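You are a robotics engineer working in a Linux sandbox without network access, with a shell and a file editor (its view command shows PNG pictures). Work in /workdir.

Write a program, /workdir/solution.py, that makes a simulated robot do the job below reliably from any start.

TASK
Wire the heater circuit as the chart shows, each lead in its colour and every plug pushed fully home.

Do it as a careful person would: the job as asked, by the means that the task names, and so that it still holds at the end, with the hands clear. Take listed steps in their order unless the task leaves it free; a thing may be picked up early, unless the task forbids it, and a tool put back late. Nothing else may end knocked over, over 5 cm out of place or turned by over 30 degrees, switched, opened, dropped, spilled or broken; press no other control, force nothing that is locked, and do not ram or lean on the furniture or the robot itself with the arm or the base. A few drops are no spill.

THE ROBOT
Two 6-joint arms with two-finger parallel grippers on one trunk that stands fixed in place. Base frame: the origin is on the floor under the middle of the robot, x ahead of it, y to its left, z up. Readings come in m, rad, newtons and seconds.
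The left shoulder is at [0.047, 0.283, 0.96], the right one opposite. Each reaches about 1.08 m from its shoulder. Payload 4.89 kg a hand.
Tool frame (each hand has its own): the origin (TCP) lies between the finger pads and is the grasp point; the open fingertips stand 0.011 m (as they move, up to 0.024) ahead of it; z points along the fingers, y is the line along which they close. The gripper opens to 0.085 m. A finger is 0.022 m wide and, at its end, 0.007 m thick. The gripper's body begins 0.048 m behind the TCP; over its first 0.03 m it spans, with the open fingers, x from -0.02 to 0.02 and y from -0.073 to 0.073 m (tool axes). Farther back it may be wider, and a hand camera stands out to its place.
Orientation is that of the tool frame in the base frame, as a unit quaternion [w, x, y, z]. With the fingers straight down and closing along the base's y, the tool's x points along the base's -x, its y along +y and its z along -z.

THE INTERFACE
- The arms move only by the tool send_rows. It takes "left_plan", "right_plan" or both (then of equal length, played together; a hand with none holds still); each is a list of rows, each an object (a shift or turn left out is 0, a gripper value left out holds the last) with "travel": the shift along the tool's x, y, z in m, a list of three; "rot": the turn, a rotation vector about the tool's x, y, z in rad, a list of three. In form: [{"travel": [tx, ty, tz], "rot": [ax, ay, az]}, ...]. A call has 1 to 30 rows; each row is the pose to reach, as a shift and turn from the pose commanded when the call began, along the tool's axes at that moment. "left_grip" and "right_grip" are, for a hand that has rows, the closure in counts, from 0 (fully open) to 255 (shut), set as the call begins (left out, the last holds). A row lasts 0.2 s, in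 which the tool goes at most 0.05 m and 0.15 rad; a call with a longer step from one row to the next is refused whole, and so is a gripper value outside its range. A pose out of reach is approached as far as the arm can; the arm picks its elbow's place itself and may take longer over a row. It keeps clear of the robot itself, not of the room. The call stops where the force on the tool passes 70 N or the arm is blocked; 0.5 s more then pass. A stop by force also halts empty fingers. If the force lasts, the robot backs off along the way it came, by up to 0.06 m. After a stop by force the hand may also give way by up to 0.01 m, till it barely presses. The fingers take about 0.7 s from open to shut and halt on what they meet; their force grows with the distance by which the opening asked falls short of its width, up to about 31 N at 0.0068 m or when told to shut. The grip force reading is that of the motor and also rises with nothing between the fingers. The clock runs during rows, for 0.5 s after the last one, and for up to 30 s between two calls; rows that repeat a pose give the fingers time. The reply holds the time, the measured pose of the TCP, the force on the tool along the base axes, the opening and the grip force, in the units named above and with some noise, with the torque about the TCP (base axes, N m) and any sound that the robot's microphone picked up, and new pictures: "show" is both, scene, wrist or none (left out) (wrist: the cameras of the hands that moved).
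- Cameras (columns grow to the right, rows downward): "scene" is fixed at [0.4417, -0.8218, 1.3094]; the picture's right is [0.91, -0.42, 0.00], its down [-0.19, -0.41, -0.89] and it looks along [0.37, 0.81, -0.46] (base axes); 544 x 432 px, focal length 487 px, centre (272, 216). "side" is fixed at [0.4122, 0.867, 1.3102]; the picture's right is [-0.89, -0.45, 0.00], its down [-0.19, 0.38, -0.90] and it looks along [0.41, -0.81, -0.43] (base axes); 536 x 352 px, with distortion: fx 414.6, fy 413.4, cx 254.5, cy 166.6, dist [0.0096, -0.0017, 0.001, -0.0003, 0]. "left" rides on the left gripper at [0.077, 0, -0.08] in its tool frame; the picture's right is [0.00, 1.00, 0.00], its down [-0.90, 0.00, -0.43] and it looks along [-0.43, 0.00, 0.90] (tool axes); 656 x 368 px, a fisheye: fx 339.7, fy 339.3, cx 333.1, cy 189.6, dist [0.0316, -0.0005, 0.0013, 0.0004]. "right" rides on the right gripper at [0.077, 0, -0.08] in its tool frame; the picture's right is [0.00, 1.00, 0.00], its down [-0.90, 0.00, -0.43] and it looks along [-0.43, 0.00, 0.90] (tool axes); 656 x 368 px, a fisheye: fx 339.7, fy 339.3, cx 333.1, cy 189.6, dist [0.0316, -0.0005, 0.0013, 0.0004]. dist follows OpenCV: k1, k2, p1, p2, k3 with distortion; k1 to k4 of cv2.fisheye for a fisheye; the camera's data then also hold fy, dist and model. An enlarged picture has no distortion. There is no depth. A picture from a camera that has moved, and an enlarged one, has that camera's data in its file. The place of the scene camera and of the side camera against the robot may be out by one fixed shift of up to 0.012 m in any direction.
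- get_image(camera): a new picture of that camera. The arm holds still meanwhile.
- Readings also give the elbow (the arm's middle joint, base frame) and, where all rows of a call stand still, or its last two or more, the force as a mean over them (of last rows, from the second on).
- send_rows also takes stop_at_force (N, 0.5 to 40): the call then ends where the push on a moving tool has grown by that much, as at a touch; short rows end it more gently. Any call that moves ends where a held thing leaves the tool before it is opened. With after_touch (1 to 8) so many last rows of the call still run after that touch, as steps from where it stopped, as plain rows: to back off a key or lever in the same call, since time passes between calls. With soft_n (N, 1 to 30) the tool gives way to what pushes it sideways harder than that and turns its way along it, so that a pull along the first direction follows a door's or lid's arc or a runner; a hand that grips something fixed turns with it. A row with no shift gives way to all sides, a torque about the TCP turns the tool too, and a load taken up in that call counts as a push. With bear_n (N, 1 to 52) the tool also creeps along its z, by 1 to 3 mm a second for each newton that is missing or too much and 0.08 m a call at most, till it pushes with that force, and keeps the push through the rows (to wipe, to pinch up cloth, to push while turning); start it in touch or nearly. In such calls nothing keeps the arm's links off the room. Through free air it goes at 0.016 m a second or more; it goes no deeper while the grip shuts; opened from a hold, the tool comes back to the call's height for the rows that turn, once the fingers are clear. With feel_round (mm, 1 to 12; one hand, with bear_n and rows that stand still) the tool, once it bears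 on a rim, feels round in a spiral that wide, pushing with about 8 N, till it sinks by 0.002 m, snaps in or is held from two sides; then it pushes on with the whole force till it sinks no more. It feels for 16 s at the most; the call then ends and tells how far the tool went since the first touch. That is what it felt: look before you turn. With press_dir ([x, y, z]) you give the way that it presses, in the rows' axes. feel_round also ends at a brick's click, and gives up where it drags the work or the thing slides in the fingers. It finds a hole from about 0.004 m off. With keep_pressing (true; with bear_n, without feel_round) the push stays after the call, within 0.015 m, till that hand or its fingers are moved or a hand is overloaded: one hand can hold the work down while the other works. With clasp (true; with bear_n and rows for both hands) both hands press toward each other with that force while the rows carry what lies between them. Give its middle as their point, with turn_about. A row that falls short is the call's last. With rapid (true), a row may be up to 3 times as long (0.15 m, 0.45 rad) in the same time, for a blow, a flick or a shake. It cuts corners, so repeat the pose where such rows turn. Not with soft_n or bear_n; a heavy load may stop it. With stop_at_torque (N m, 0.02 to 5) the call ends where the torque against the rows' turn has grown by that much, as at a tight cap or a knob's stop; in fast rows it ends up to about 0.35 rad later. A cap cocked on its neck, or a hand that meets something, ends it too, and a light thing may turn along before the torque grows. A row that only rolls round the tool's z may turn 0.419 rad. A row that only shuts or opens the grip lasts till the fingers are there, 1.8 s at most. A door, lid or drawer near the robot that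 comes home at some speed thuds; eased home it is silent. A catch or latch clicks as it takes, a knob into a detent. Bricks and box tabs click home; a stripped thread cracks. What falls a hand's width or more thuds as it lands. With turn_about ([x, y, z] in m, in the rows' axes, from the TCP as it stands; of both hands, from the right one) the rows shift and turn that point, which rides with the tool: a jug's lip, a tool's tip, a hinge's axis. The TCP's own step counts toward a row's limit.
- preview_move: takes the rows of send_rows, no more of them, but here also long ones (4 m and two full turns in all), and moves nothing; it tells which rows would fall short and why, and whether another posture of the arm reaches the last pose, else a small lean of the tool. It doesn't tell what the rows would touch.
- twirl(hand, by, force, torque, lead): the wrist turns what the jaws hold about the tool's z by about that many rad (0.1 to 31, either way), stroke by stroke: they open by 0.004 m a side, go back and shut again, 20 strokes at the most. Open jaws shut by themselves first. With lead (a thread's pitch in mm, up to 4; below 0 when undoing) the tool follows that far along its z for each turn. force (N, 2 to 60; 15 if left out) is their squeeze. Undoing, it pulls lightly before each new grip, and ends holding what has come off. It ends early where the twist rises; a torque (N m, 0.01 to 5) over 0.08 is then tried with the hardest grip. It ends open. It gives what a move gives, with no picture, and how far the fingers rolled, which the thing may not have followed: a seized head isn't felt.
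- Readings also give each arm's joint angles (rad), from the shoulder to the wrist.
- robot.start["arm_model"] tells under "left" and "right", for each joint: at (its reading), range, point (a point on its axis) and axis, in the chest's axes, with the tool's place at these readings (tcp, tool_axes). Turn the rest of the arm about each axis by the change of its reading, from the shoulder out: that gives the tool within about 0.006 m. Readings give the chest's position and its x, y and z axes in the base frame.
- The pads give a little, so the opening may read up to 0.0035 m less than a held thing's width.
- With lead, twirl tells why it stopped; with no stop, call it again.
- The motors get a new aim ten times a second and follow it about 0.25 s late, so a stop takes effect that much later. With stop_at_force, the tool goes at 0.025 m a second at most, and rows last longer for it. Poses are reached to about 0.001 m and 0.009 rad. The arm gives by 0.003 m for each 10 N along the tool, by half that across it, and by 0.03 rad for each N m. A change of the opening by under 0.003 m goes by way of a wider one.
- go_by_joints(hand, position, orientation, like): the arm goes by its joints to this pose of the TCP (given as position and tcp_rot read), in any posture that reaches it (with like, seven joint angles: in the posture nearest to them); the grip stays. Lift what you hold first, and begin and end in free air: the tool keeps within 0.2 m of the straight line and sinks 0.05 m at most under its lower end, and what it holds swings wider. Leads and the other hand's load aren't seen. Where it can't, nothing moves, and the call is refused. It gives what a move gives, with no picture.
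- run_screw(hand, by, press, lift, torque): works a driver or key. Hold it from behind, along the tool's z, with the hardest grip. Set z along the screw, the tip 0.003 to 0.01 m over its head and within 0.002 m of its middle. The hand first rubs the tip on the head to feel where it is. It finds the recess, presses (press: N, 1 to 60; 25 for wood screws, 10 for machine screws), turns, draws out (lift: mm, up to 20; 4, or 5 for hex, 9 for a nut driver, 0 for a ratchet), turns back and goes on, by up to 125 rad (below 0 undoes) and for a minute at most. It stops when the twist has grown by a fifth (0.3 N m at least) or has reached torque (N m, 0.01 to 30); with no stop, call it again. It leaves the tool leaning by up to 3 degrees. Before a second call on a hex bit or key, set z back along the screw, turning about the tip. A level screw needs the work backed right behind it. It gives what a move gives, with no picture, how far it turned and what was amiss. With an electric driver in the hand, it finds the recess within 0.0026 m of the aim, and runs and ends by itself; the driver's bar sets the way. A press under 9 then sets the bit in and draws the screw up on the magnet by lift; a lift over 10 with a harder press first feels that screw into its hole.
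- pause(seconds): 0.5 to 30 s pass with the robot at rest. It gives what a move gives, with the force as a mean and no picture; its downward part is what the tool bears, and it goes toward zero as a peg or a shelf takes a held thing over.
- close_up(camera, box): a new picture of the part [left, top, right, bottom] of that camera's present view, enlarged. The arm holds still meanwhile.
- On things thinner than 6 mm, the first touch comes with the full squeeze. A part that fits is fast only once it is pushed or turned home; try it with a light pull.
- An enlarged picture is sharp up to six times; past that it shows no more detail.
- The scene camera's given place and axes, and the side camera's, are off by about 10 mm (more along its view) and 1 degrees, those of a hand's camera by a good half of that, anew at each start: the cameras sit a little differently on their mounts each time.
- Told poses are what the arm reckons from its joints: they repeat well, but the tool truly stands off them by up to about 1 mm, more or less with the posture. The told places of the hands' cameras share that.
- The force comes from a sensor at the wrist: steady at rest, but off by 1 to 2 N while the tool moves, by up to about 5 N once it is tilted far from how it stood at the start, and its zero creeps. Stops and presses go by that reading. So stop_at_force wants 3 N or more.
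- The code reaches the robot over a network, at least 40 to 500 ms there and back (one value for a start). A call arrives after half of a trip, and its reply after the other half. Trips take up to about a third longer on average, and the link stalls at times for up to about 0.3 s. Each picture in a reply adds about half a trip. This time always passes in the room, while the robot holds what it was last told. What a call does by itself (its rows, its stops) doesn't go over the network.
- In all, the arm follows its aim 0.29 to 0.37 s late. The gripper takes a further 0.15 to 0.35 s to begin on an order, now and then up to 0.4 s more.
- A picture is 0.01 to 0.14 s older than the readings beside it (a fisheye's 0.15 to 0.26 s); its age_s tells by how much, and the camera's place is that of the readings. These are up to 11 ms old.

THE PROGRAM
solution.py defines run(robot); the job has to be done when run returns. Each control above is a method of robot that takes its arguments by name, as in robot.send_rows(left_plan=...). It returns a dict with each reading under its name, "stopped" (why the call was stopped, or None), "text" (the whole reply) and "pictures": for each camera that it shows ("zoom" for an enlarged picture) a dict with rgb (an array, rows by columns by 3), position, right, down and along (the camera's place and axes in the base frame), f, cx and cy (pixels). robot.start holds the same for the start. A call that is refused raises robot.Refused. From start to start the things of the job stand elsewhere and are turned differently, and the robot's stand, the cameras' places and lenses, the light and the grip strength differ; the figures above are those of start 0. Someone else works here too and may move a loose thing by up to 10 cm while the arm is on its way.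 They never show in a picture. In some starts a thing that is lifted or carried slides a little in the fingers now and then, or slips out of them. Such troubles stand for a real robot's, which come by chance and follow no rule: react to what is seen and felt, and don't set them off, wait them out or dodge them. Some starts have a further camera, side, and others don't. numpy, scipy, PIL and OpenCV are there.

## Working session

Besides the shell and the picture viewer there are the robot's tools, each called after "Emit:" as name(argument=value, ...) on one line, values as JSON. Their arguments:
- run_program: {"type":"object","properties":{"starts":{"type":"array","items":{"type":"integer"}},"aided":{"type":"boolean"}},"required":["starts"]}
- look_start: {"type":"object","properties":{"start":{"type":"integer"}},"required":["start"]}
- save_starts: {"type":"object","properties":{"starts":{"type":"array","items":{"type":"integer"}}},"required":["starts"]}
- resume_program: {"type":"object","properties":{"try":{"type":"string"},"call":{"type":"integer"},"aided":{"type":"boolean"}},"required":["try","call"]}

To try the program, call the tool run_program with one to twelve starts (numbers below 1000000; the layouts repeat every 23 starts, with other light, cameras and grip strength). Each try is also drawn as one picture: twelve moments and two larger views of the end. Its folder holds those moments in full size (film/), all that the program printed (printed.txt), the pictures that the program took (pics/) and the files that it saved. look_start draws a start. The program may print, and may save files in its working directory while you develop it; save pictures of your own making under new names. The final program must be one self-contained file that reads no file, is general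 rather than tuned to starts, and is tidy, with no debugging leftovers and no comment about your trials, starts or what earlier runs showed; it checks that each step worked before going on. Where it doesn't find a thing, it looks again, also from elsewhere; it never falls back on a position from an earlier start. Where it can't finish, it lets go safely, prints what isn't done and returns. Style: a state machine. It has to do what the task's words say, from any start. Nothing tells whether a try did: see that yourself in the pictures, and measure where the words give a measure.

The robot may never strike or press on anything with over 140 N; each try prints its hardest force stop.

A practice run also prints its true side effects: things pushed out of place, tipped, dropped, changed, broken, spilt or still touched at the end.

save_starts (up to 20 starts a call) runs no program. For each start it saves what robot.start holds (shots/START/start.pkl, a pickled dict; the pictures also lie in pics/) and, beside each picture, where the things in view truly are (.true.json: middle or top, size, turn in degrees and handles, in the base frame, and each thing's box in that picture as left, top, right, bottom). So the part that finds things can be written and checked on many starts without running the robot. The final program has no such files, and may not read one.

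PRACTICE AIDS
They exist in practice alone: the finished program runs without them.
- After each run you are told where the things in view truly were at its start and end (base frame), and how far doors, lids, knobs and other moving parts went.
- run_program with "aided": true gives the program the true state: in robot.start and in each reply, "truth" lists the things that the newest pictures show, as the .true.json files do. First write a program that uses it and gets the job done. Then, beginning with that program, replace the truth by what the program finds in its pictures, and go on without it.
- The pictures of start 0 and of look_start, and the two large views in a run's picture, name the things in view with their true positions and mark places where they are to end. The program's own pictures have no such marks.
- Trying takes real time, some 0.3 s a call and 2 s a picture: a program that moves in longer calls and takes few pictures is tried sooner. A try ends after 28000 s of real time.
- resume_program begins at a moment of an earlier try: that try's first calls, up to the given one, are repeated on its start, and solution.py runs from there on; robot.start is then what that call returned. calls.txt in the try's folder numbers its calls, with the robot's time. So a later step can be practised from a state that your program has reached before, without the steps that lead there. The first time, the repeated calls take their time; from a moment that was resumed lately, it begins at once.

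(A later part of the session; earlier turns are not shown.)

```bash
cd /workdir && cat src/20_sockets.py src/30_survey.py
```

```text
# ---------------------------------------------------------------- sockets

@dataclass
class Disc:
    """A socket's disc as one picture shows it; distance comes from its size."""
    view: View
    colour: str
    pixel: np.ndarray
    distance: float

    @property
    def ray(self):
        return self.view.rays(self.pixel)


def disc_colour(rgb, white):
    r, g, b = rgb / white
    if max(r, g, b) < 0.55 and max(r, g, b) - min(r, g, b) < 0.13:
        return "black"
    if r > 1.6 * max(g, b):
        return "red"
    if b > 1.6 * r and b > 1.2 * g:
        return "blue"
    if min(r, g) > 1.45 * b and g < 1.15 * r:
        return "yellow"
    return None


def circle_on_panel(view, pixels, normal):
    """Fits a circle to an outline that lies on an upright panel at unit distance.

    Returns the way to its centre, its radius and each point's distance from the centre.
    """
    side = np.cross(UP, normal)
    rays = view.rays(pixels)
    rays = rays / np.maximum(rays @ normal, 1e-3)[:, None]
    xy = np.stack([rays @ side, rays[:, 2]], 1)
    keep = np.ones(len(xy), bool)
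    for _ in range(3):
        centre = np.linalg.lstsq(np.c_[2 * xy, np.ones(len(xy))][keep], (xy[keep] ** 2).sum(1),
                                 rcond=None)[0][:2]
        radii = np.linalg.norm(xy - centre, axis=1)
        radius = np.median(radii)
        keep = np.abs(radii - radius) <= 3 * np.median(np.abs(radii - radius))
    return normal + centre[0] * side + centre[1] * UP, radius, radii


def find_discs(view, normal):
    """All round coloured discs on white panels, their rims found to a fraction of a pixel."""
    image = cv2.GaussianBlur(view.rgb.astype(np.float32), (0, 0), 0.7)
    low = image.min(2)
    width = int(view.focal[0] * 0.18) | 1
    panel = cv2.morphologyEx(low, cv2.MORPH_CLOSE, np.ones((width, width), np.uint8))
    outlines, _ = cv2.findContours((low < 0.62 * panel).astype(np.uint8), cv2.RETR_CCOMP,
                                   cv2.CHAIN_APPROX_NONE)
    discs = []
    for outline in outlines:
        rim = outline[:, 0].astype(float)
        if not 16 < len(rim) < 4 * width or cv2.contourArea(outline, True) >= 0:
            continue
        middle = rim.mean(0)
        spokes = rim - middle
        if not view.shows(middle + 1.3 * spokes).all() or view.rays(middle) @ normal < 0.2:
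            continue
        _, radius, radii = circle_on_panel(view, rim, normal)
        white = np.median(sample(image, middle + 1.4 * spokes), 0)
        inside = np.median(sample(image, middle + 0.62 * spokes), 0)
        colour = disc_colour(inside, white)
        if radii.std() > 0.1 * radius or white.min() < 0.7 * white.max() or colour is None:
            continue
        steps = np.linspace(0.7, 1.35, 27)
        share = (sample(low, middle + steps[:, None, None] * spokes) - inside.min()) \
            / (white.min() - inside.min())
        inner = np.clip((0.8 - share) / 0.6, 0, 1).mean(0)
        rim = middle + (steps[0] + inner * (steps[-1] - steps[0]))[:, None] * spokes
        way, radius, _ = circle_on_panel(view, rim, normal)
        discs.append(Disc(view, colour, view.project(view.origin + way),
                          np.linalg.norm(way) * DISC_RADIUS / radius))
    return discs


def find_row(discs):
    """The rough places of all sockets from discs seen in several pictures, or None."""
    discs = [d for d in discs if d.ray[2] < -0.15]
    if len(discs) < 2 * len(SOCKETS):
        return None
    origins, rays = np.array([d.view.origin for d in discs]), np.array([d.ray for d in discs])
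    names = np.array([d.colour for d in discs])
    guesses = origins + rays * np.array([d.distance for d in discs])[:, None]

    def at_height(z):
        spots = origins + rays * ((z - origins[:, 2]) / rays[:, 2])[:, None]
        gaps = np.linalg.norm(spots[:, None] - spots, axis=2)
        return spots, np.where(names[:, None] == names, gaps, np.inf)

    heights = np.median(guesses[:, 2]) + np.arange(-0.04, 0.06, 0.002)
    spots, gaps = at_height(max(heights, key=lambda z: np.exp(-(at_height(z)[1] / 0.012) ** 2).sum()))
    free = np.linalg.norm(spots - guesses, axis=1) < 0.3 * np.linalg.norm(spots - origins, axis=1)
    groups = []
    while free.any():
        near = (gaps < 0.025) & free & free[:, None]
        members = near[near.sum(1).argmax()]
        groups.append((np.median(spots[members], 0), names[members][0], members.sum()))
        free &= ~members
    best = []
    for (a, _, _), (b, _, _) in itertools.combinations(groups, 2):
        if abs(a[1] - b[1]) > 0.2:
            normal = unit(np.cross(a - b, UP))
            line = [g for g in groups if abs((g[0] - a) @ normal) < 0.018]
            best = max(best, line, key=lambda found: sum(g[2] for g in found))
    best = sorted(sorted(best, key=lambda g: -g[2])[:len(SOCKETS)], key=lambda g: -g[0][1])
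    if [g[1] for g in best] != [colour for _, colour in SOCKETS]:
        return None
    return np.array([g[0] for g in best])


def name_discs(discs, places, reach):
    """Pairs each disc with the socket of its colour that its ray passes within reach."""
    named = []
    for disc in discs:
        ways = places - disc.view.origin
        misses = np.linalg.norm(np.cross(ways, disc.ray), axis=1)
        misses[[colour != disc.colour for _, colour in SOCKETS]] = np.inf
        k = int(misses.argmin())
        if misses[k] < reach and abs(disc.distance / np.linalg.norm(ways[k]) - 1) < 0.25:
            named.append((k, disc))
    return named


def calibrate(named, places):
    """Solves for one camera's mounting error and the sockets' places as that hand sees them.

    Returns the error, the places and the typical miss of a ray.
    """
    index = np.array([k for k, _ in named])
    origins = np.array([d.view.told_origin for _, d in named])
    axes = np.array([d.view.told_axes for _, d in named])
    local = np.array([d.ray @ d.view.axes for _, d in named])
    weights = np.array([0.2 / d.distance for _, d in named])[:, None] ** 2

    def misses(x):
        ways = (places + x[6:].reshape(-1, 3))[index] - origins - axes @ x[:3]
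        return np.cross(ways, np.einsum("nij,nj->ni", axes, local @ turn(x[3:6]).T)) * weights

    def residuals(x):
        return np.r_[misses(x).ravel() / 0.0004, x[:3] / 0.02, x[3:6] / 0.05, x[6:] / 0.05]

    x = optimize.least_squares(residuals, np.zeros(6 + places.size), loss="soft_l1",
                               x_scale=0.001).x
    return x[:6], places + x[6:].reshape(-1, 3), np.median(np.linalg.norm(misses(x), axis=1))


class Row:
    """The instruments: sockets, the way into them, the cases and the bench under them."""

    def __init__(self, places):
        self.places = places
        self.middle = places.mean(0)
        along = np.linalg.svd((places - self.middle)[:, :2])[2][0]
        self.left = np.r_[along * np.sign(along[1]), 0.0]
        self.inward = np.cross(self.left, UP)
        self.yaw = math.atan2(self.inward[1], self.inward[0])
        self.bench = self.middle[2] - SOCKET_HEIGHT
        self.frame = np.array([self.inward, self.left, UP]).T
        local = self.local(places)
        self.boxes = [(np.array([local[a:b + 1, 0].mean() + back, local[b, 1] - right, -0.1]),
                       np.array([0.15, local[a, 1] + left, height - SOCKET_HEIGHT]))
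                      for a, b, left, right, back, height in CASES]

    def local(self, points):
        return (points - self.middle) @ self.frame

    def place(self, x, y, height):
        """Base coordinates from: the way in from the panels, to the left, up from the bench."""
        return self.middle + np.stack(np.broadcast_arrays(x, y, height - SOCKET_HEIGHT), -1) @ self.frame.T

    def behind_panels(self, points, margin):
        """Whether points lie in or between the cases, or within a margin of them."""
        q = self.local(points)
        return (q[..., 0] > -margin) & (q[..., 1] < self.boxes[0][1][1] + margin) \
            & (q[..., 1] > self.boxes[-1][0][1] - margin)

    def clearance(self, points):
        """Each point's distance from the nearest case, below zero inside one."""
        return box_distance(self.local(points), self.boxes)


# ---------------------------------------------------------------- survey of the leads

CELL = 0.002
LEVELS = np.arange(-0.018, 0.060, 0.004)
PLUG_LEVEL = int(np.abs(LEVELS - BARREL_RADIUS).argmin())
CABLE_LENGTH = {"red": 0.26, "black": 0.385, "yellow": 0.26, "blue": 0.26}
BODY_STATIONS = np.arange(SLEEVE_END, PIN_TIP, 0.004)
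BODY_RADII = np.interp(BODY_STATIONS, [SLEEVE_END, BARREL_BACK, BARREL_FRONT, BARREL_FRONT + 0.001],
                       [0.003, BARREL_RADIUS, BARREL_RADIUS, PIN_RADIUS])


@dataclass(eq=False)
class Plug:
    """A plug: its middle, the way its pin points, and its cable as far as it was traced."""
    colour: str
    middle: np.ndarray
    yaw: float
    pitch: float = 0.0
    score: float = 1.0
    socket: int = None
    mate: "Plug" = None
    cable: np.ndarray = None

    @property
    def axis(self):
        return heading(self.yaw, self.pitch)

    def at(self, along):
        return self.middle + along * self.axis

    @property
    def body(self):
        return self.at(BODY_STATIONS[:, None])

    def near(self, other, reach=0.015):
        return self.colour == other.colour and np.linalg.norm(self.middle - other.middle) < reach


def seated(row, socket, colour):
    """A plug that is home in a socket."""
    return Plug(colour, row.places[socket] - BARREL_FRONT * row.inward, row.yaw, socket=socket)


def bench_colour(view, row):
    x, y = np.meshgrid(np.linspace(-0.24, -0.02, 40), np.linspace(-0.56, 0.56, 120))
    pixels = view.project(row.place(x, y, 0.0)).reshape(-1, 2)
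    seen = sample(view.rgb, pixels[view.shows(pixels)]).astype(float)
    green = seen[(seen[:, 1] > seen[:, 0]) & (seen[:, 1] > 0.9 * seen[:, 2])]
    if len(green) < 10:
        green = view.rgb.reshape(-1, 3)
    return np.percentile(green, 60, axis=0)


def colour_shares(view, bench):
    """How much of each lead colour every pixel holds, from 0 (bare bench) to 1."""
    image = cv2.GaussianBlur(view.rgb.astype(np.float32), (0, 0), 0.6)
    r, g, b = cv2.split(image / bench.astype(np.float32))
    high = np.maximum(np.maximum(r, g), b)
    width = int(view.focal[0] * 0.11) | 1
    around = cv2.morphologyEx(np.minimum(high, 1), cv2.MORPH_CLOSE, np.ones((width, width), np.uint8))
    shares = {"red": (r - g - 2 * np.maximum(g - b, 0) - 0.15) / 0.7,
              "black": (0.85 - high / np.maximum(around, 0.6) - np.abs(b - g) * 0.5) / 0.35,
              "yellow": (g - b - np.maximum(r - 1.4 * g, 0) - 0.1) / 0.55,
              "blue": (b - np.maximum(g, r) - 0.06) / 0.42}
    return np.clip(cv2.merge([shares[c] for c in COLOURS]), 0, 1)


class Survey:
    """What several pictures together tell of the space over the bench.

    A voxel holds a colour if every picture that sees it well shows that colour there.
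    """

    def __init__(self, row, views):
        self.row = row
        self.xs, self.ys = np.arange(-0.42, 0.16, CELL), np.arange(-0.66, 0.66, CELL)
        x, y = np.meshgrid(self.xs, self.ys, indexing="ij")
        ground = row.place(x, y, 0.0)
        sharp = [self.sharpness(view, ground) for view in views]
        enough = 0.22 * np.max(sharp, 0)
        self.solid = np.ones((len(LEVELS), *x.shape, len(COLOURS)), np.float32)
        most = np.zeros_like(self.solid)
        counts = np.zeros(self.solid.shape[:3], np.uint8)
        flat, green = np.zeros_like(self.solid[0]), np.zeros(x.shape)
        total = np.full(x.shape, 1e-9)
        for view, quality in zip(views, sharp):
            bench = bench_colour(view, row)
            shares = colour_shares(view, bench)
            wide = cv2.dilate(shares, np.ones((3, 3), np.uint8))
            hidden = np.maximum(wide, 0.8 * wide.max(2, keepdims=True))
            for k, height in enumerate(LEVELS):
                pixels = self.pixels(view, height)
                used = (cv2.remap(view.clear, pixels, None, cv2.INTER_NEAREST) > 0) & (quality > enough)
                both = cv2.remap(hidden, pixels, None, cv2.INTER_LINEAR)
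                self.solid[k][used] = np.minimum(self.solid[k][used], both[used])
                both = cv2.remap(wide, pixels, None, cv2.INTER_LINEAR)
                most[k][used] = np.maximum(most[k][used], both[used])
                counts[k] += used
                if k == PLUG_LEVEL:
                    weight = quality * used
                    flat += cv2.remap(shares, pixels, None, cv2.INTER_LINEAR) * weight[..., None]
                    tint = cv2.remap(view.rgb, pixels, None, cv2.INTER_LINEAR) / bench
                    green += weight * (np.ptp(tint, axis=2) < 0.13 * tint.max(2))
                    total += weight
        self.flat = (flat / total[..., None]).astype(np.float32)
        self.on_bench = self.bench_outline(green / total > 0.5)
        self.margin = (ndimage.distance_transform_edt(self.on_bench) * CELL).astype(np.float32)
        self.solid = np.minimum(self.solid, most)
        self.solid[np.ix_(LEVELS < 0)] *= (self.margin < 0.01)[..., None]
        self.solid[np.ix_(LEVELS > 0.008)] *= (counts[LEVELS > 0.008] > 1)[..., None]
        self.solid *= ~row.behind_panels(ground, 0.008)[..., None]
        self.flat *= (~row.behind_panels(ground, 0.005) & (self.margin > 0))[..., None]
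        self.top = self.solid.max(0)
        self.top[(counts[PLUG_LEVEL] == 0) | (self.margin < 0.006)] += 0.3
        self.plugs = []

    def sharpness(self, view, ground):
        """How finely a picture shows each cell; zero where it doesn't, or a case is in the way."""
        ways = ground - view.origin
        pixels = self.pixels(view, BARREL_RADIUS)
        seen = cv2.remap(view.clear, pixels, None, cv2.INTER_NEAREST) > 0
        cases = np.zeros_like(view.clear)
        for low, high in self.row.boxes:
            low = np.maximum(low, [-1, -1, -SOCKET_HEIGHT])
            corners = self.row.middle + box_points(low, high, 0.02) @ self.row.frame.T
            cv2.fillConvexPoly(cases, cv2.convexHull(view.project(corners).astype(np.int32)), 1)
        seen &= (cv2.remap(cases, pixels, None, cv2.INTER_NEAREST) == 0) | (self.xs < 0)[:, None]
        return seen * (-ways[..., 2] / np.linalg.norm(ways, axis=-1) ** 4)

    def pixels(self, view, height):
        """Where the cells, raised to a height, lie in a picture."""
        shrink = 5
        xs, ys = (v[:len(v) // shrink * shrink].reshape(-1, shrink).mean(1) for v in (self.xs, self.ys))
        coarse = view.project(self.row.place(*np.meshgrid(xs, ys, indexing="ij"), height))
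        return cv2.resize(coarse.astype(np.float32), (len(self.ys), len(self.xs)))

    @staticmethod
    def bench_outline(green):
        labels, _ = ndimage.label(ndimage.binary_opening(green, np.ones((5, 5))))
        sizes = np.bincount(labels.ravel())
        sizes[0] = 0
        cells = np.argwhere((sizes > 0.1 * sizes.max())[labels])[:, ::-1].astype(np.int32)
        outline = np.zeros(green.shape, np.uint8)
        if len(cells):
            cv2.fillConvexPoly(outline, cv2.convexHull(cells), 1)
        return outline > 0

    def cells(self, points):
        """The (column, row) of points in the survey's maps."""
        local = self.row.local(points)
        return np.stack([(local[..., 1] - self.ys[0]) / CELL, (local[..., 0] - self.xs[0]) / CELL], -1)

    def value(self, image, points):
        return sample(np.ascontiguousarray(image), self.cells(points))

    def filled(self, points):
        """How surely each lead colour fills the space at these points."""
        column, line = np.moveaxis(np.rint(self.cells(points)).astype(int), -1, 0)
        level = np.rint((points[..., 2] - self.row.bench - LEVELS[0]) / 0.004).astype(int)
        inside = (level >= 0) & (level < len(LEVELS))
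        return self.solid[np.clip(level, 0, len(LEVELS) - 1), np.clip(line, 0, len(self.xs) - 1),
                          np.clip(column, 0, len(self.ys) - 1)] * inside[..., None]

    def holds(self, socket, colour):
        """Whether a plug of this colour stands out from a socket."""
        points = self.row.places[socket] - np.arange(0.012, 0.03, 0.002)[:, None] * self.row.inward
        return self.filled(points)[:, COLOURS.index(colour)].mean() > 0.5

    def find_plugs(self, colour, image, height, least):
        """Plug shapes in a map, the best first: a barrel with a cable at one end only."""
        lines, columns = np.nonzero(cv2.GaussianBlur(image, (0, 0), 1.5) > 0.55)
        if not len(lines):
            return []
        centres = self.row.place(self.xs[lines], self.ys[columns], height)
        yaws = np.arange(0, math.tau, math.tau / 48)
        scores = []
        for yaw in yaws:
            def strip(start, end, across):
                along = np.arange(start, end + 1e-4, 0.003)[:, None] * heading(yaw)
                offsets = along + across * heading(yaw + math.pi / 2)
                return self.value(image, centres[:, None] + offsets).mean(1)
            barrel = np.minimum(strip(-0.016, 0.008, 0.0035), strip(-0.016, 0.008, -0.0035))
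            flanks = strip(-0.016, 0.008, 0.010) + strip(-0.016, 0.008, -0.010)
            neck = strip(-0.036, -0.027, 0.005) + strip(-0.036, -0.027, -0.005)
            scores.append(barrel - 0.2 * flanks - 0.1 * neck - 0.5 * strip(0.016, 0.026, 0)
                          - 0.35 * (1 - strip(-0.031, -0.019, 0)))
        scores = np.array(scores)
        best, plugs = scores.max(0), []
        while best.max() > least:
            k = best.argmax()
            plug = Plug(colour, centres[k], wrap(yaws[scores[:, k].argmax()]), score=float(best[k]))
            plugs.append(plug)
            offsets = centres - plug.middle
            along = offsets @ plug.axis
            best[(np.abs(along) < 0.032) & (np.linalg.norm(np.cross(offsets, plug.axis), axis=1) < 0.009)] = -1
        return plugs

    def trace(self, plug, others):
        """Follows a plug's cable by a beam search.

        Returns the cost and course of the best way to each other plug, and under None
        those of the best way of the cable's length, wherever it ends.
        """
        image = np.ascontiguousarray(np.minimum(self.top[..., COLOURS.index(plug.colour)], 1))
        stride, length = 0.004, CABLE_LENGTH[plug.colour]
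        bends = np.array([0, 0.05, -0.05, 0.12, -0.12, 0.24, -0.24, 0.4, -0.4])
        offsets = np.linspace(-0.002, 0.002, 3)[:, None] * heading(plug.yaw + math.pi / 2)
        places = plug.at(SLEEVE_END) + offsets
        yaws, costs = np.full(3, plug.yaw + math.pi), np.zeros(3)
        history, found = [(places, np.zeros(3, int))], {}

        def course(k):
            points = []
            for spots, parents in reversed(history):
                points.append(spots[k])
                k = parents[k]
            return np.array(points[::-1])

        for step in range(1, int(1.15 * length / stride)):
            parents = np.repeat(np.arange(len(yaws)), len(bends))
            bend = np.tile(bends, len(yaws))
            yaws = yaws[parents] + bend
            places = places[parents] + stride * np.stack([np.cos(yaws), np.sin(yaws), 0 * yaws], 1)
            costs = costs[parents] + 1 - self.value(image, places) + 6 * bend ** 2
            order = np.argsort(costs)
            keys = np.c_[np.rint(places[order, :2] / 0.003), np.rint(yaws[order] / 0.2)] @ [1e7, 1e3, 1]
            keep = order[np.sort(np.unique(keys, return_index=True)[1])[:400]]
            places, yaws, costs = places[keep], yaws[keep], costs[keep]
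            history.append((places, parents[keep]))
            if step == int(0.85 * length / stride):
                found[None] = costs[0], course(0)
            if step * stride < 0.7 * length:
                continue
            for other in others:
                gaps = np.linalg.norm((places - other.at(SLEEVE_END))[:, :2], axis=1)
                ends = costs + gaps / 0.003 + 6 * wrap(yaws - other.yaw) ** 2 \
                    + ((step * stride - length) / 0.02) ** 2
                if ends.min() < found.get(other, (np.inf,))[0]:
                    found[other] = ends.min(), course(ends.argmin())
        return found

    def raise_course(self, colour, course):
        """Gives each point of a cable's course the height at which its colour fills the space."""
        points = np.repeat(course[:, None], len(LEVELS), 1)
        points[..., 2] = self.row.bench + LEVELS
        costs = 1 - self.filled(points)[..., COLOURS.index(colour)] + 1.5 * np.abs(LEVELS - CABLE_RADIUS)
        climb = ((LEVELS[:, None] - LEVELS) / 0.004) ** 2 * 0.15
        totals, choices = costs[0] + np.abs(self.row.bench + LEVELS - course[0, 2]) / 0.004, []
        for cost in costs[1:]:
            choices.append((totals + climb).argmin(1))
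            totals = (totals + climb).min(1) + cost
        levels = [totals.argmin()]
        for choice in reversed(choices):
            levels.append(choice[levels[-1]])
        return points[np.arange(len(course)), levels[::-1]]

    def find_leads(self, wired, before):
        """Finds the loose plugs and pairs all plugs by their cables.

        wired maps sockets to colours. Pairs among the plugs of the survey before are favoured.
        """
        for index, colour in enumerate(COLOURS):
            plugs = [seated(self.row, k, colour) for k, c in wired.items() if c == colour]
            missing = 2 * sum(c == colour for c, _, _ in CHART) - len(plugs)
            image = np.ascontiguousarray(self.flat[..., index])
            plugs += self.find_plugs(colour, image, BARREL_RADIUS, 0.3)[:missing] if missing else []
            ways = {p: self.trace(p, [q for q in plugs if q is not p]) for p in plugs}

            def cost(pair):
                a, b = pair
                known = any(p.mate and p.near(a) and p.mate.near(b) for p in before)
                return min(ways[a][b][0], ways[b][a][0], 70) - 15 * known

            pairs = list(itertools.combinations(plugs, 2))
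            options = [[p] for p in pairs] if len(plugs) < 4 else \
                [[p, q] for p, q in itertools.combinations(pairs, 2) if not set(p) & set(q)]
            for a, b in min(options, key=lambda o: sum(map(cost, o)), default=[]):
                a.mate, b.mate = b, a
            for plug in plugs:
                traced = plug.mate is not None and ways[plug][plug.mate][0] < ways[plug][None][0] + 25
                course = self.raise_course(colour, ways[plug][plug.mate if traced else None][1])
                plug.cable = course[:len(course) // 2 + 1] if traced else course
            self.plugs += plugs
```

```bash
cd /workdir && cat src/35_fit.py src/40_gripper.py src/50_arms.py
```

```text
# ---------------------------------------------------------------- close measurements

class Edges:
    """Tells how strong an edge a picture has along given lines in space."""

    def __init__(self, view, blur):
        self.view = view
        image = cv2.GaussianBlur(view.rgb.astype(np.float32), (0, 0), blur)
        level = cv2.GaussianBlur(image.max(2), (0, 0), 4 * blur)[..., None] + 30
        scale = 0.31 * math.hypot(blur, 1.2)
        self.slopes = [cv2.Sobel(image, -1, *order, scale=scale) / level for order in ((1, 0), (0, 1))]

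    def strength(self, points, ways):
        pixels = self.view.project(points)
        along = unit(self.view.project(points + 1e-4 * ways) - pixels + 1e-9)
        slope = sample(self.slopes[0], pixels) * along[..., 1:] - sample(self.slopes[1], pixels) * along[..., :1]
        contrast = np.linalg.norm(slope, axis=-1)
        return contrast / (contrast + 0.25) * self.view.shows(pixels)


def search(scorer, spread, blurs):
    """Finds the offsets that score best, by ever narrower random draws on ever sharper pictures.

    Offsets the size of spread are usual. Returns the offsets and their score.
    """
    random = np.random.default_rng(0)
    mean, cover, count = np.zeros(len(spread)), np.diag(np.square(spread)) * 2, 2500
    for blur in blurs:
        score = scorer(blur)
        for _ in range(3):
            draws = random.multivariate_normal(mean, cover, count)
            scores = score(draws) - 0.004 * np.square(draws / spread).sum(1)
            best = draws[np.argsort(-scores)[:25]]
            mean, cover, count = best.mean(0), 2 * np.cov(best.T), 400
    return mean, float(score(mean[None])[0])


def plug_lines(eye, held):
    """Points and directions of a plug's edges that are seen from eye, all in the plug's frame.

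    The pads hide the barrel's sides while it is held.
    """
    def spoke(angle, radius, along=0.0):
        return np.array([along, radius * math.cos(angle), radius * math.sin(angle)])

    def faces_eye(k):
        return int(spoke(k * math.pi / 4, 1) @ eye > BARREL_RADIUS)

    facing = unit(eye * [0, 1, 1])
    lines, corner = [], BARREL_RADIUS / math.cos(math.pi / 8)
    for k in range(8):
        before, after = (k - 0.5) * math.pi / 4, (k + 0.5) * math.pi / 4
        if faces_eye(k) + faces_eye(k + 1) > held:
            lines.append((spoke(after, corner, BARREL_BACK), spoke(after, corner, BARREL_FRONT), 7))
        if faces_eye(k):
            lines.append((spoke(before, corner, BARREL_FRONT), spoke(after, corner, BARREL_FRONT), 8))
        if faces_eye(k) or abs(spoke(k * math.pi / 4, 1) @ facing) < 0.8:
            back = BARREL_BACK + 0.0005
            lines.append((spoke(before, corner, back), spoke(after, corner, back), 4))
    around = math.atan2(eye[2], eye[1])
    for side in (around - math.pi / 2, around + math.pi / 2):
        lines.append((spoke(side, 0.0039, BARREL_BACK - 0.002), spoke(side, 0.00275, SLEEVE_END), 8))
        lines.append((spoke(side, PIN_RADIUS, PIN_TIP - 0.009), spoke(side, PIN_RADIUS, PIN_TIP - 0.002), 5))
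    for side in (-0.6, 0.0, 0.6):
        lines.append((spoke(around + side - 0.3, PIN_RADIUS, PIN_TIP - 0.0015),
                      spoke(around + side + 0.3, PIN_RADIUS, PIN_TIP - 0.0015), 3))
    points = np.concatenate([a + (np.arange(n)[:, None] + 0.5) / n * (b - a) for a, b, n in lines])
    return points, np.concatenate([[unit(b - a)] * n for a, b, n in lines])


def plug_patches(eye):
    """Points that must show a plug's colour and points around it that must not."""
    across = unit(np.cross([1.0, 0, 0], eye))

    def strips(start, end, *offsets):
        return [[along, 0, 0] + offset * across for along in np.linspace(start, end, 7) for offset in offsets]

    inside = strips(-0.016, 0.009, -0.004, 0.0, 0.004) + strips(-0.030, -0.018, 0.0)
    outside = strips(-0.016, 0.009, -0.0085, 0.0085) + strips(0.021, 0.027, -0.004, 0.004) \
        + strips(-0.034, -0.027, -0.0055, 0.0055)
    return np.array(inside), np.array(outside)


def fit_plug(view, plug, spread, shares=None, held=False):
    """Moves a plug till it fits a picture, by its edges and, if given, its colour's shares.

    spread: the doubt along it, to its left, upward, and in its yaw and pitch.
    """
    frame = turn(plug.yaw * UP) @ turn([0, -plug.pitch, 0])
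    eye = (view.origin - plug.middle) @ frame
    points, ways = plug_lines(eye, held)
    inside, outside = plug_patches(eye)
    per_millimetre = view.focal[0] / np.linalg.norm(eye) / 1000

    def scorer(blur):
        edges = Edges(view, max(blur * per_millimetre, 0.6))

        def score(offsets):
            turns = (frame @ turn(offsets[:, 3:4] * UP) @ turn(offsets[:, 4:5] * [0, -1, 0])).transpose(0, 2, 1)
            middles = (plug.middle + offsets[:, :3] @ frame.T)[:, None]
            total = edges.strength(middles + points @ turns, ways @ turns).mean(1)
            if shares is not None:
                total += sample(shares, view.project(middles + inside @ turns)).mean(1) \
                    - sample(shares, view.project(middles + outside @ turns)).mean(1)
            return total
        return score

    offsets, score = search(scorer, np.array(spread), (0.7, 0.35, 0.18, 0.1))
    return replace(plug, middle=plug.middle + frame @ offsets[:3], yaw=plug.yaw + offsets[3],
                   pitch=plug.pitch + offsets[4], score=score)


def fit_socket(view, row, place):
    """A socket's place from its ring and from what the gap between the fingers shows of its disc."""
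    full, ends = np.arange(0, math.tau, math.tau / 24), np.linspace(-0.45, 0.45, 10)
    angles = np.r_[full, full, ends, ends + math.pi]
    radii = np.repeat([HOLE_RADIUS, RING_RADIUS, DISC_RADIUS], [24, 24, 20])[:, None]
    spokes = np.cos(angles)[:, None] * UP + np.sin(angles)[:, None] * row.left
    per_millimetre = view.focal[0] / np.linalg.norm(place - view.origin) / 1000

    def scorer(blur):
        edges = Edges(view, blur * per_millimetre)
        return lambda offsets: edges.strength(
            (place + offsets @ row.frame.T)[:, None] + radii * spokes, np.cross(row.inward, spokes)).mean(1)

    offsets, score = search(scorer, np.array([0.001, 0.0015, 0.0015]), (0.25, 0.15, 0.1))
    return place + row.frame @ offsets, score


# ---------------------------------------------------------------- the gripper's shape

FINGER_TIP, FINGER_HALF_WIDTH = 0.024, 0.011
WIDE, NARROW, SHUT = 0.085, 0.019, 0.0
GRIP_AT = -0.007

# Boxes in the tool frame around the nearly shut gripper: fingers, links, body and camera.
GRIPPER_BOXES = np.array([
    ([-0.011, -0.022, -0.012], [0.011, 0.022, 0.024]), ([-0.014, -0.040, -0.035], [0.014, 0.040, -0.012]),
    ([-0.020, -0.057, -0.055], [0.020, 0.057, -0.035]), ([-0.020, -0.067, -0.100], [0.020, 0.067, -0.055]),
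    ([-0.036, -0.036, -0.170], [0.036, 0.036, -0.100]), ([-0.055, -0.016, -0.120], [-0.030, 0.016, -0.082]),
    ([0.064, -0.014, -0.110], [0.100, 0.014, -0.074])])
GRIPPER_POINTS = np.concatenate([box_points(low, high, 0.018) for low, high in GRIPPER_BOXES])


def tip_depth(lean):
    """How far the fingers' lowest corner lies under the TCP."""
    return FINGER_TIP * math.cos(lean) + FINGER_HALF_WIDTH * abs(math.sin(lean))


def hide_fingers(view):
    """Marks in view.clear what the wide open fingers leave of the picture."""
    place, axes = view.tool
    view.clear = np.ones(view.rgb.shape[:2], np.uint8)
    for low, high in (([-0.013, 0.040, -0.035], [0.013, 0.053, 0.009]),
                      ([-0.013, 0.045, -0.035], [0.013, 0.060, 0.002]),
                      ([-0.021, 0.025, -0.070], [0.021, 0.085, -0.024])):
        for side in (1, -1):
            points = place + box_points(low, high, 0.01) * [1, side, 1] @ axes.T
            cv2.fillConvexPoly(view.clear, cv2.convexHull(view.project(points).astype(np.int32)), 0)
    return view


# ---------------------------------------------------------------- arms

class Arm:
    """An arm's joints, to tell beforehand which poses it reaches."""

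    def __init__(self, start, name):
        model = start["arm_model"][name]
        chest, axes = np.array(start["chest position"]), np.array(start["chest axes"])
        used = np.any(model["axis"], axis=1)
        self.angles, self.limits = np.array(model["at"])[used], np.array(model["range"])[used]
        self.points = chest + np.array(model["point"])[used] @ axes
        self.ways = unit(np.array(model["axis"])[used] @ axes)
        self.tool = chest + np.array(model["tcp"]) @ axes, (np.array(model["tool_axes"]) @ axes).T

    def forward(self, angles):
        """The tool's pose, and how each joint shifts and turns it."""
        shift, rotation, points, ways = np.zeros(3), np.eye(3), [], []
        for point, way, step in zip(self.points, self.ways, turn(self.ways * (angles - self.angles)[:, None])):
            points.append(shift + rotation @ point)
            ways.append(rotation @ way)
            rotation = rotation @ step
            shift = points[-1] - rotation @ point
        place = shift + rotation @ self.tool[0]
        return place, rotation @ self.tool[1], np.c_[np.cross(ways, place - np.array(points)), ways].T

    def reaches(self, place, yaw, lean):
        """Whether the pose lies well inside all joints' ranges; yaw counts full turns of the wrist."""
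        goal, angles = hand_axes(yaw, lean), self.angles.copy()
        angles[-1] += (yaw - math.atan2(-self.tool[1][0, 1], self.tool[1][1, 1])) * np.sign(self.ways[-1, 2])
        for _ in range(25):
            at, axes, slopes = self.forward(angles)
            error = np.r_[place - at, Rotation.from_matrix(goal @ axes.T).as_rotvec()]
            if np.linalg.norm(error) < 1e-3:
                return bool(np.all(np.abs(angles - self.limits.mean(1)) < np.ptp(self.limits, axis=1) / 2 - 0.06)
                            and np.linalg.svd(slopes)[1][-1] > 0.035)
            step = np.linalg.lstsq(slopes, error, rcond=None)[0]
            angles += step / max(1, np.abs(step).max() / 0.3)
        return False


class Hand:
    """One arm with its gripper and camera. Poses are (place, axes) of the tool."""

    def __init__(self, robot, name):
        self.robot, self.name = robot, name
        self.arm = Arm(robot.start, name)
        self.read(robot.start)
        self.aim = place, axes = self.pose
        self.lens = View(robot.start["pictures"][name])
        self.told_mount = (self.lens.told_origin - place) @ axes, axes.T @ self.lens.told_axes
        self.camera_error = np.zeros(6)

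    def read(self, reply):
        w, x, y, z = reply[self.name + "_tcp_rot"]
        self.pose = (np.array(reply[self.name + "_position"], float),
                     Rotation.from_quat([x, y, z, w]).as_matrix())
        self.force = np.array(reply.get(self.name + "_mean force", reply[self.name + "_force"]), float)
        self.opening = reply[self.name + "_opening"]

    @property
    def mount(self):
        """The camera's true place and axes in the tool frame."""
        place, axes = self.told_mount
        return place + axes @ self.camera_error[:3], axes @ turn(self.camera_error[3:])

    def rows(self, path, step=0.04, swing=0.13, start=None):
        """The poses, a row apart, that lead through a path from start or the present aim."""
        poses, (place, axes) = [], start or self.aim
        for goal, goal_axes in path:
            rotation = Rotation.from_matrix(axes.T @ goal_axes).as_rotvec()
            count = max(1, math.ceil(max(np.linalg.norm(goal - place) / step,
                                         np.linalg.norm(rotation) / swing)))
            poses += [(place + (goal - place) * k / count, axes @ turn(rotation * k / count))
                      for k in range(1, count + 1)]
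            place, axes = np.array(goal, float), goal_axes
        return poses

    def plan(self, poses):
        place, axes = self.aim
        return [{"travel": ((p - place) @ axes).tolist(),
                 "rot": Rotation.from_matrix(axes.T @ a).as_rotvec().tolist()} for p, a in poses]

    def go(self, *path, step=0.04, **options):
        """Follows a path of poses; True if nothing stopped it."""
        return play({self: self.rows(path, step)}, **options)

    def look(self, points=None):
        """A picture taken at rest in free air: the whole view, or enlarged around some points."""
        for _ in range(4):
            if points is None:
                view = View(self.robot.get_image(camera=self.name)["pictures"][self.name])
            else:
                view = View(self.robot.close_up(camera=self.name, box=self.box(points))["pictures"]["zoom"])
            axes = view.told_axes @ self.told_mount[1].T
            view.tool = view.told_origin - axes @ self.told_mount[0], axes
            moved = np.linalg.norm(view.tool[0] - self.pose[0])
            self.pose = self.aim = view.tool
            if moved < 0.0012:
                break
        return view.correct(self.camera_error)

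    def box(self, points):
        """The square of the camera's view that holds these points."""
        (place, axes), (offset, camera) = self.pose, self.mount
        self.lens.origin, self.lens.axes = place + axes @ offset, axes @ camera
        pixels = self.lens.project(points)
        half = int(np.clip(np.ptp(pixels, axis=0).max() / 2 + 8, 55, self.lens.size[1] // 2))
        middle = np.clip((pixels.min(0) + pixels.max(0)) / 2, half, self.lens.size - half).astype(int)
        return [*(middle - half).tolist(), *(middle + half).tolist()]

    def pose_to_see(self, point, way, distance, roll=0.0):
        """The pose that puts the camera at a distance from a point, looking at it this way."""
        place, axes = self.mount
        right = unit(np.cross(UP, way))
        camera = np.array([right, np.cross(way, right), way]).T @ turn([0, 0, roll]) @ turn([-0.1, 0, 0])
        tool = camera @ axes.T
        return point - distance * way - tool @ place, tool


def play(moves, opening=None, rest=2, **options):
    """Plays rows of poses on one hand or both; True if nothing stopped them."""
    count = max(len(poses) for poses in moves.values()) + rest
    robot = next(iter(moves)).robot
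    for first in range(0, count, 30):
        call, ends = dict(options), {}
        for hand, poses in moves.items():
            part = (poses + poses[-1:] * count)[first:min(first + 30, count)]
            call[hand.name + "_plan"], ends[hand] = hand.plan(part), part[-1]
            if opening is not None:
                call[hand.name + "_grip"] = round(255 * (1 - opening / WIDE))
        reply = robot.send_rows(**call)
        for hand in moves:
            hand.read(reply)
            hand.aim = hand.pose if reply["stopped"] else ends[hand]
        if reply["stopped"]:
            return False
    return True
```

```bash
cd /workdir && cat dev/spy.py dev/lib.py dev/t13.py mk.sh lg.sh mkres.py show.py; ls runs
```

```text
# ======== development spy (not part of the final program)
import pickle as _pk, time as _tm, os as _os
_LOG=[]; _N=[0]; _V=[0]
def _mm(v): return np.round(np.asarray(v)*1e3,1).tolist()
def _dump(tag,**k):
    _LOG.append(tag); _pk.dump(k,open('d%03d_%s.pkl'%(_N[0],tag),'wb'))
def _vd(v): return dict(v.__dict__)
def _pd(p): return {k:(v if k!='mate' else None) for k,v in p.__dict__.items()}
class _Rob:
    def __init__(s,r): s.r=r; s.start=r.start; s.Refused=r.Refused
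    def __getattr__(s,n):
        f=getattr(s.r,n)
        def g(**k):
            rep=f(**k); _N[0]+=1; _V[0]=rep.get('time',_V[0])
            if rep.get('stopped') and not (k.get('stop_at_force')==4): print('   #%d STOP'%_N[0],rep['stopped'][:150])
            for key in rep:
                if 'sound' in key and rep[key]: print('   #%d'%_N[0],key,rep[key])
            return rep
        return g
_fp=fit_plug
def fit_plug(view,plug,spread,shares=None,held=False):
    q=_fp(view,plug,spread,shares,held); F=turn(plug.yaw*UP)
    print('   fit',plug.colour,'held' if held else '',_mm((q.middle-plug.middle)@F),'yaw %.1f pitch %.1f score %.2f'%(math.degrees(q.yaw-plug.yaw),math.degrees(q.pitch),q.score))
    _dump('held' if held else 'plug',view=_vd(view),plug=_pd(plug),fit=_pd(q),spread=spread); return q
_fs=fit_socket
def fit_socket(view,row,place):
    p,s=_fs(view,row,place); print('   socket',_mm(p-place),'score %.2f'%s); _dump('socket',places=row.places,place=place,fit=p); return p,s
_Su=Survey.__init__
def _su(s,row,views,*a):
    _Su(s,row,views,*a); s._views=views
Survey.__init__=_su
_fl=Survey.find_leads
def _find(s,wired,*a):
    r=_fl(s,wired,*a); _dump('survey',places=s.row.places,views=[_vd(v) for v in s._views],wired=dict(wired))
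    print('   wired',sorted(wired),'loose',' '.join('%s(%d,%d,%d|%.2f>%s)'%(p.colour[:3],p.middle[0]*1e3,p.middle[1]*1e3,math.degrees(p.yaw),p.score,'-' if p.mate is None else p.mate.socket if p.mate.socket is not None else 'y%d'%(p.mate.middle[1]*1e3)) for p in s.plugs if p.socket is None)); return r
Survey.find_leads=_find
_pu=Job.push
def _push(s,free,*d,**k):
    r=_pu(s,free,*d,**k); h=s.move.hand; tip=h.pose[0]+h.pose[1]@s.grip.offset+PIN_TIP*s.row.inward-s.hole
    print('   push %.1f tip %s F %.1f'%(d[-1]*1e3,_mm(tip),r[0]),np.round(h.force-free,1)[1:].tolist(),h.opening); return r
Job.push=_push
def _run(s):
    state=getattr(s,_FIRST); t0=_tm.time()
    while state:
        n=state.__name__; m=s.move
        if n=='look_round': _pk.dump({'err':[h.camera_error for h in s.hands],'sockets':[s.sockets[h] for h in s.hands],'wired':s.wired,'model':s.hands[0].robot.start['arm_model'],'mount':[h.told_mount for h in s.hands]},open('state%03d.pkl'%_N[0],'wb'))
        x=''
        if n=='approach': x='%s (%d,%d)%s %s yaw %d lean %d -> %s land %s'%(m.plug.colour,m.plug.middle[0]*1e3,m.plug.middle[1]*1e3,'' if m.plug.socket is None else ' FROM %d'%m.plug.socket,m.hand.name,math.degrees(m.yaw),math.degrees(m.lean),m.socket,None if m.landing is None else np.round(m.landing[:2]*1e3).astype(int).tolist())
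        if n in('carry','let_go','set_down') and m: x='z %.1f open %.1f'%((m.hand.pose[0][2]-tip_depth(m.lean)-s.row.bench)*1e3,m.hand.opening*1e3)
        print('#%d [%ds/%ds] %s %s'%(_N[0],_tm.time()-t0,_V[0],n,x)); state=state()
_FIRST='calibrate'
Job.run=_run
_run0=run
def run(robot):
    import builtins
    global print
    f=open('log.txt','w'); t0=_tm.time(); brief=[]
    def print(*a):
        t=' '.join(map(str,a)); f.write(t+'\n'); f.flush()
        if any(w in t for w in ('STOP','let_go','set_down','FROM','Not done','Done','sound')): brief.append(t[:110])
    try: _run0(_Rob(robot))
    finally: builtins.print('\n'.join(brief[-8:])); builtins.print('wall',_tm.strftime('%H:%M:%S',_tm.gmtime(t0)),int(_tm.time()-t0))
import glob,pickle,json,re,os,sys,time
import numpy as np,cv2
sys.path.insert(0,'/workdir')
from montage import montage
np.set_printoptions(precision=4,suppress=True,linewidth=200)
for _f in sorted(glob.glob('/workdir/src/*.py')): exec(compile(open(_f).read(),_f,'exec'))
def mkview(d):
    v=View.__new__(View); v.__dict__.update(d); return v
def truth(start):
    T={}
    for f in glob.glob(f'/workdir/shots/{start%23}/pics/*.true.json'):
        for t in json.load(open(f))['things']:
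            if 'plug' in t['name']: T[tuple(t['centre'])]=(t['name'].split()[0],np.array(t['centre']),math.radians(t['yaw']+90))
    return list(T.values())
def load(f):
    c=f+'.cache'
    L=pickle.load(open(f,'rb'))
    for k in ('survey','cal','fingers'): L[k]=[(e[0],mkview(e[1]),*e[2:]) for e in L[k]]
    if os.path.exists(c): L['err'],L['places']=pickle.load(open(c,'rb'))
    else:
        D={h:[d for hh,v,_ in L['survey'] if hh==h for d in find_discs(v,heading(0))] for h in HANDS}
        pl=find_row(D['left']+D['right']); row=Row(pl); L['err']={}; L['places']={}
        for h in HANDS:
            E=[d for hh,v,_ in L['cal'] if hh==h for d in find_discs(v,row.inward)]
            L['err'][h],L['places'][h],_=calibrate(name_discs(D[h]+E,pl,0.025),pl)
        pickle.dump((L['err'],L['places']),open(c,'wb'))
    for k in ('survey','cal','fingers'):
        for e in L[k]: e[1].correct(L['err'][e[0]]); e[1].tool=e[2]
    L['start']=int(re.search(r'start(\d+)',f).group(1)); L['row']=Row((L['places']['left']+L['places']['right'])/2)
    return L
LOGS=sorted(glob.glob('/workdir/runs/00[89]*/log.pkl'))
BGR={'red':(0,0,255),'black':(255,255,255),'yellow':(0,220,255),'blue':(255,120,0)}
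def draw(S,T=None,scale=1.5):
    im=np.zeros((*S.top.shape[:2],3))+S.on_bench[...,None]*np.array([30,50,30])
    for i,c in enumerate(COLOURS): im+=np.clip(S.solid.max(0)[...,i:i+1],0,1)*np.array(BGR[c])*0.7
    im=cv2.resize(np.clip(im,0,255).astype(np.uint8),None,fx=scale,fy=scale)
    px=lambda p: tuple(((S.cells(p)+0.5)*scale).astype(int).tolist())
    for p in S.plugs:
        cv2.arrowedLine(im,px(p.at(-0.017)),px(p.at(0.028)),(255,0,255) if p.socket is None else (0,255,0),1,tipLength=0.3)
        if p.cable is not None:
            for q in p.cable[::2]: cv2.circle(im,px(q),1 if q[2]-S.row.bench>0.008 else 0,(0,255,0),-1)
    return im[::-1,::-1].copy()
def overlay(v,plug=None,sock=None,row=None,scale=1):
    im=cv2.resize(v.rgb[...,::-1],None,fx=scale,fy=scale,interpolation=cv2.INTER_CUBIC).copy()
    def dot(P,c):
        for q in v.project(P): cv2.circle(im,tuple(np.rint(((q+0.5)*scale-0.5)*16).astype(int).tolist()),16,c,-1,cv2.LINE_AA,4)
    if plug is not None:
        F=turn(plug.yaw*UP)@turn([0,-plug.pitch,0]); P,_=plug_lines((v.origin-plug.middle)@F,False); dot(plug.middle+P@F.T,(0,255,0))
    if sock is not None:
        a=np.arange(0,6.28,0.3)[:,None]
        for r in (RING_RADIUS,DISC_RADIUS): dot(sock+r*(np.cos(a)*UP+np.sin(a)*row.left),(255,255,0))
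    return im
exec(open('dev/lib.py').read())
class FH:
    def __init__(s,st,n): s.name=n; s.arm=Arm(st,n)
st=pickle.load(open('shots/0/start.pkl','rb')); H=[FH(st,n) for n in HANDS]
def say(m): return 'None' if m is None else '%s(%d,%d)%s %s yaw %d lean %d ->%d land %s'%(m.plug.colour,m.plug.middle[0]*1e3,m.plug.middle[1]*1e3,m.plug.socket,m.hand.name,math.degrees(m.yaw),math.degrees(m.lean),m.socket,None if m.landing is None else np.round(m.landing[:2]*1e3))
def reload(f,before=()):
    D=pickle.load(open(f,'rb')); S=Survey(Row(D['places']),[mkview(v) for v in D['views']]); S.find_leads(D['wired'],before); return S
if __name__=='__main__':
  for f in LOGS:
    L=load(f); P=L['places']; r=Row(np.vstack([P['left'][:5],P['right'][5:]]))
    S=Survey(r,[hide_fingers(v) for h,v,pose in L['survey']]); S.find_leads({},[])
    t=time.time(); Pl=Planner(S,H,[]); m=Pl.best_move(); t=time.time()-t
    print(L['start'],'%.1fs'%t,say(m),'|',' '.join('%s:%.0f'%(p.colour[:3],min(Pl.hindrance(p,grasp_pose(p,p.yaw,l,r.bench)) for l in LEANS)) for p in S.plugs))
  for f in sorted(glob.glob('runs/013*/d*survey.pkl'))[1:8]:
    S=reload(f); Pl=Planner(S,H,[]); print(f[-14:],say(Pl.best_move()),'|',' '.join('%s:%.0f'%(p.colour[:3],min(Pl.hindrance(p,grasp_pose(p,p.yaw,l,r.bench)) for l in LEANS)) for p in S.plugs))
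#!/bin/bash
# mk.sh [extra files] : dev build with the spy
cd /workdir; cat src/*.py dev/spy.py "$@" > solution.py; python3 -c "import ast;ast.parse(open('solution.py').read())"
#!/bin/bash
# lg.sh RUNGLOB [full] : short form of the dev log
for d in /workdir/runs/$1*; do echo "== $(basename $d)"; if [ -n "$2" ]; then cat $d/log.txt; else grep -v -e "push " -e "] choose" -e "] insert" -e "] release" -e "] grasp" -e "] align" -e "] look_round" -e "   socket" -e "   wired" $d/log.txt; fi | cut -c1-260; done
# mkres.py RUNPREFIX CALL FIRSTSTATE [extra.py...] : dev build that resumes an earlier try
import sys,glob,pickle,base64,subprocess
d=glob.glob('/workdir/runs/%s*'%sys.argv[1])[0]; call=int(sys.argv[2])
fs=sorted(f for f in glob.glob(d+'/state*.pkl') if int(f[-7:-4])<=call) or sorted(glob.glob(d+'/state*.pkl'))[:1]
st=pickle.load(open(fs[-1],'rb'))
open('/tmp/res.py','w').write('''
import base64 as _b
_ST=_pk.loads(_b.b64decode(%r)); _FIRST=%r; _N[0]=%d
_ji=Job.__init__
def _init(s,robot):
    pics={h:robot.r.get_image(camera=h)['pictures'][h] for h in HANDS}; _N[0]+=2
    robot.start={**robot.start,'arm_model':_ST['model'],'pictures':pics}
    if 'left_tcp_rot' not in robot.start: robot.start.update({k:v for k,v in robot.pause(seconds=0.5).items() if k!='pictures'})
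    _ji(s,robot); s.wired=dict(_ST['wired']); s.sockets={}
    for h,e,p,m in zip(s.hands,_ST['err'],_ST['sockets'],_ST['mount']): h.camera_error=e; s.sockets[h]=p; h.told_mount=m
    s.row=Row(np.vstack([_ST['sockets'][0][:5],_ST['sockets'][1][5:]]))
Job.__init__=_init
'''%(base64.b64encode(pickle.dumps(st)).decode(),sys.argv[3],call))
subprocess.run(['/workdir/mk.sh','/tmp/res.py',*sys.argv[4:]]); print(fs[-1],st['wired'])
import sys,pickle,cv2,numpy as np,glob
from montage import montage
# show.py run cols scale idx...
d=glob.glob('runs/%s*'%sys.argv[1])[0]; cols=int(sys.argv[2]); W=int(sys.argv[3])
fs=sorted(f for f in glob.glob(d+'/pics/*.png') if not f.split('/')[-1].startswith('000'))
idx=[int(a) for a in sys.argv[4:]] or range(len(fs))
ims=[]
for k in idx:
    i=cv2.imread(fs[k]); s=W/i.shape[1]; i=cv2.resize(i,None,fx=s,fy=s,interpolation=cv2.INTER_AREA)
    cv2.putText(i,'%d %s'%(k,fs[k].split('/')[-1]),(3,14),0,0.45,(0,255,255),1); ims.append(i)
cv2.imwrite('view/a.png',montage(ims,cols)); print(len(fs))
003_start2
004_start2
005_start2
006_start0
006_start1
006_start11
006_start17
006_start3
006_start5
007_start11
007_start17
008_start11
008_start17
009_start1
009_start10
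009_start13
009_start14
009_start16
009_start19
009_start2
009_start21
009_start3
009_start4
009_start7
009_start8
010_start2
011_start0
012_start2
013_start0
014_start0
015_start0
015_start17
015_start3
```

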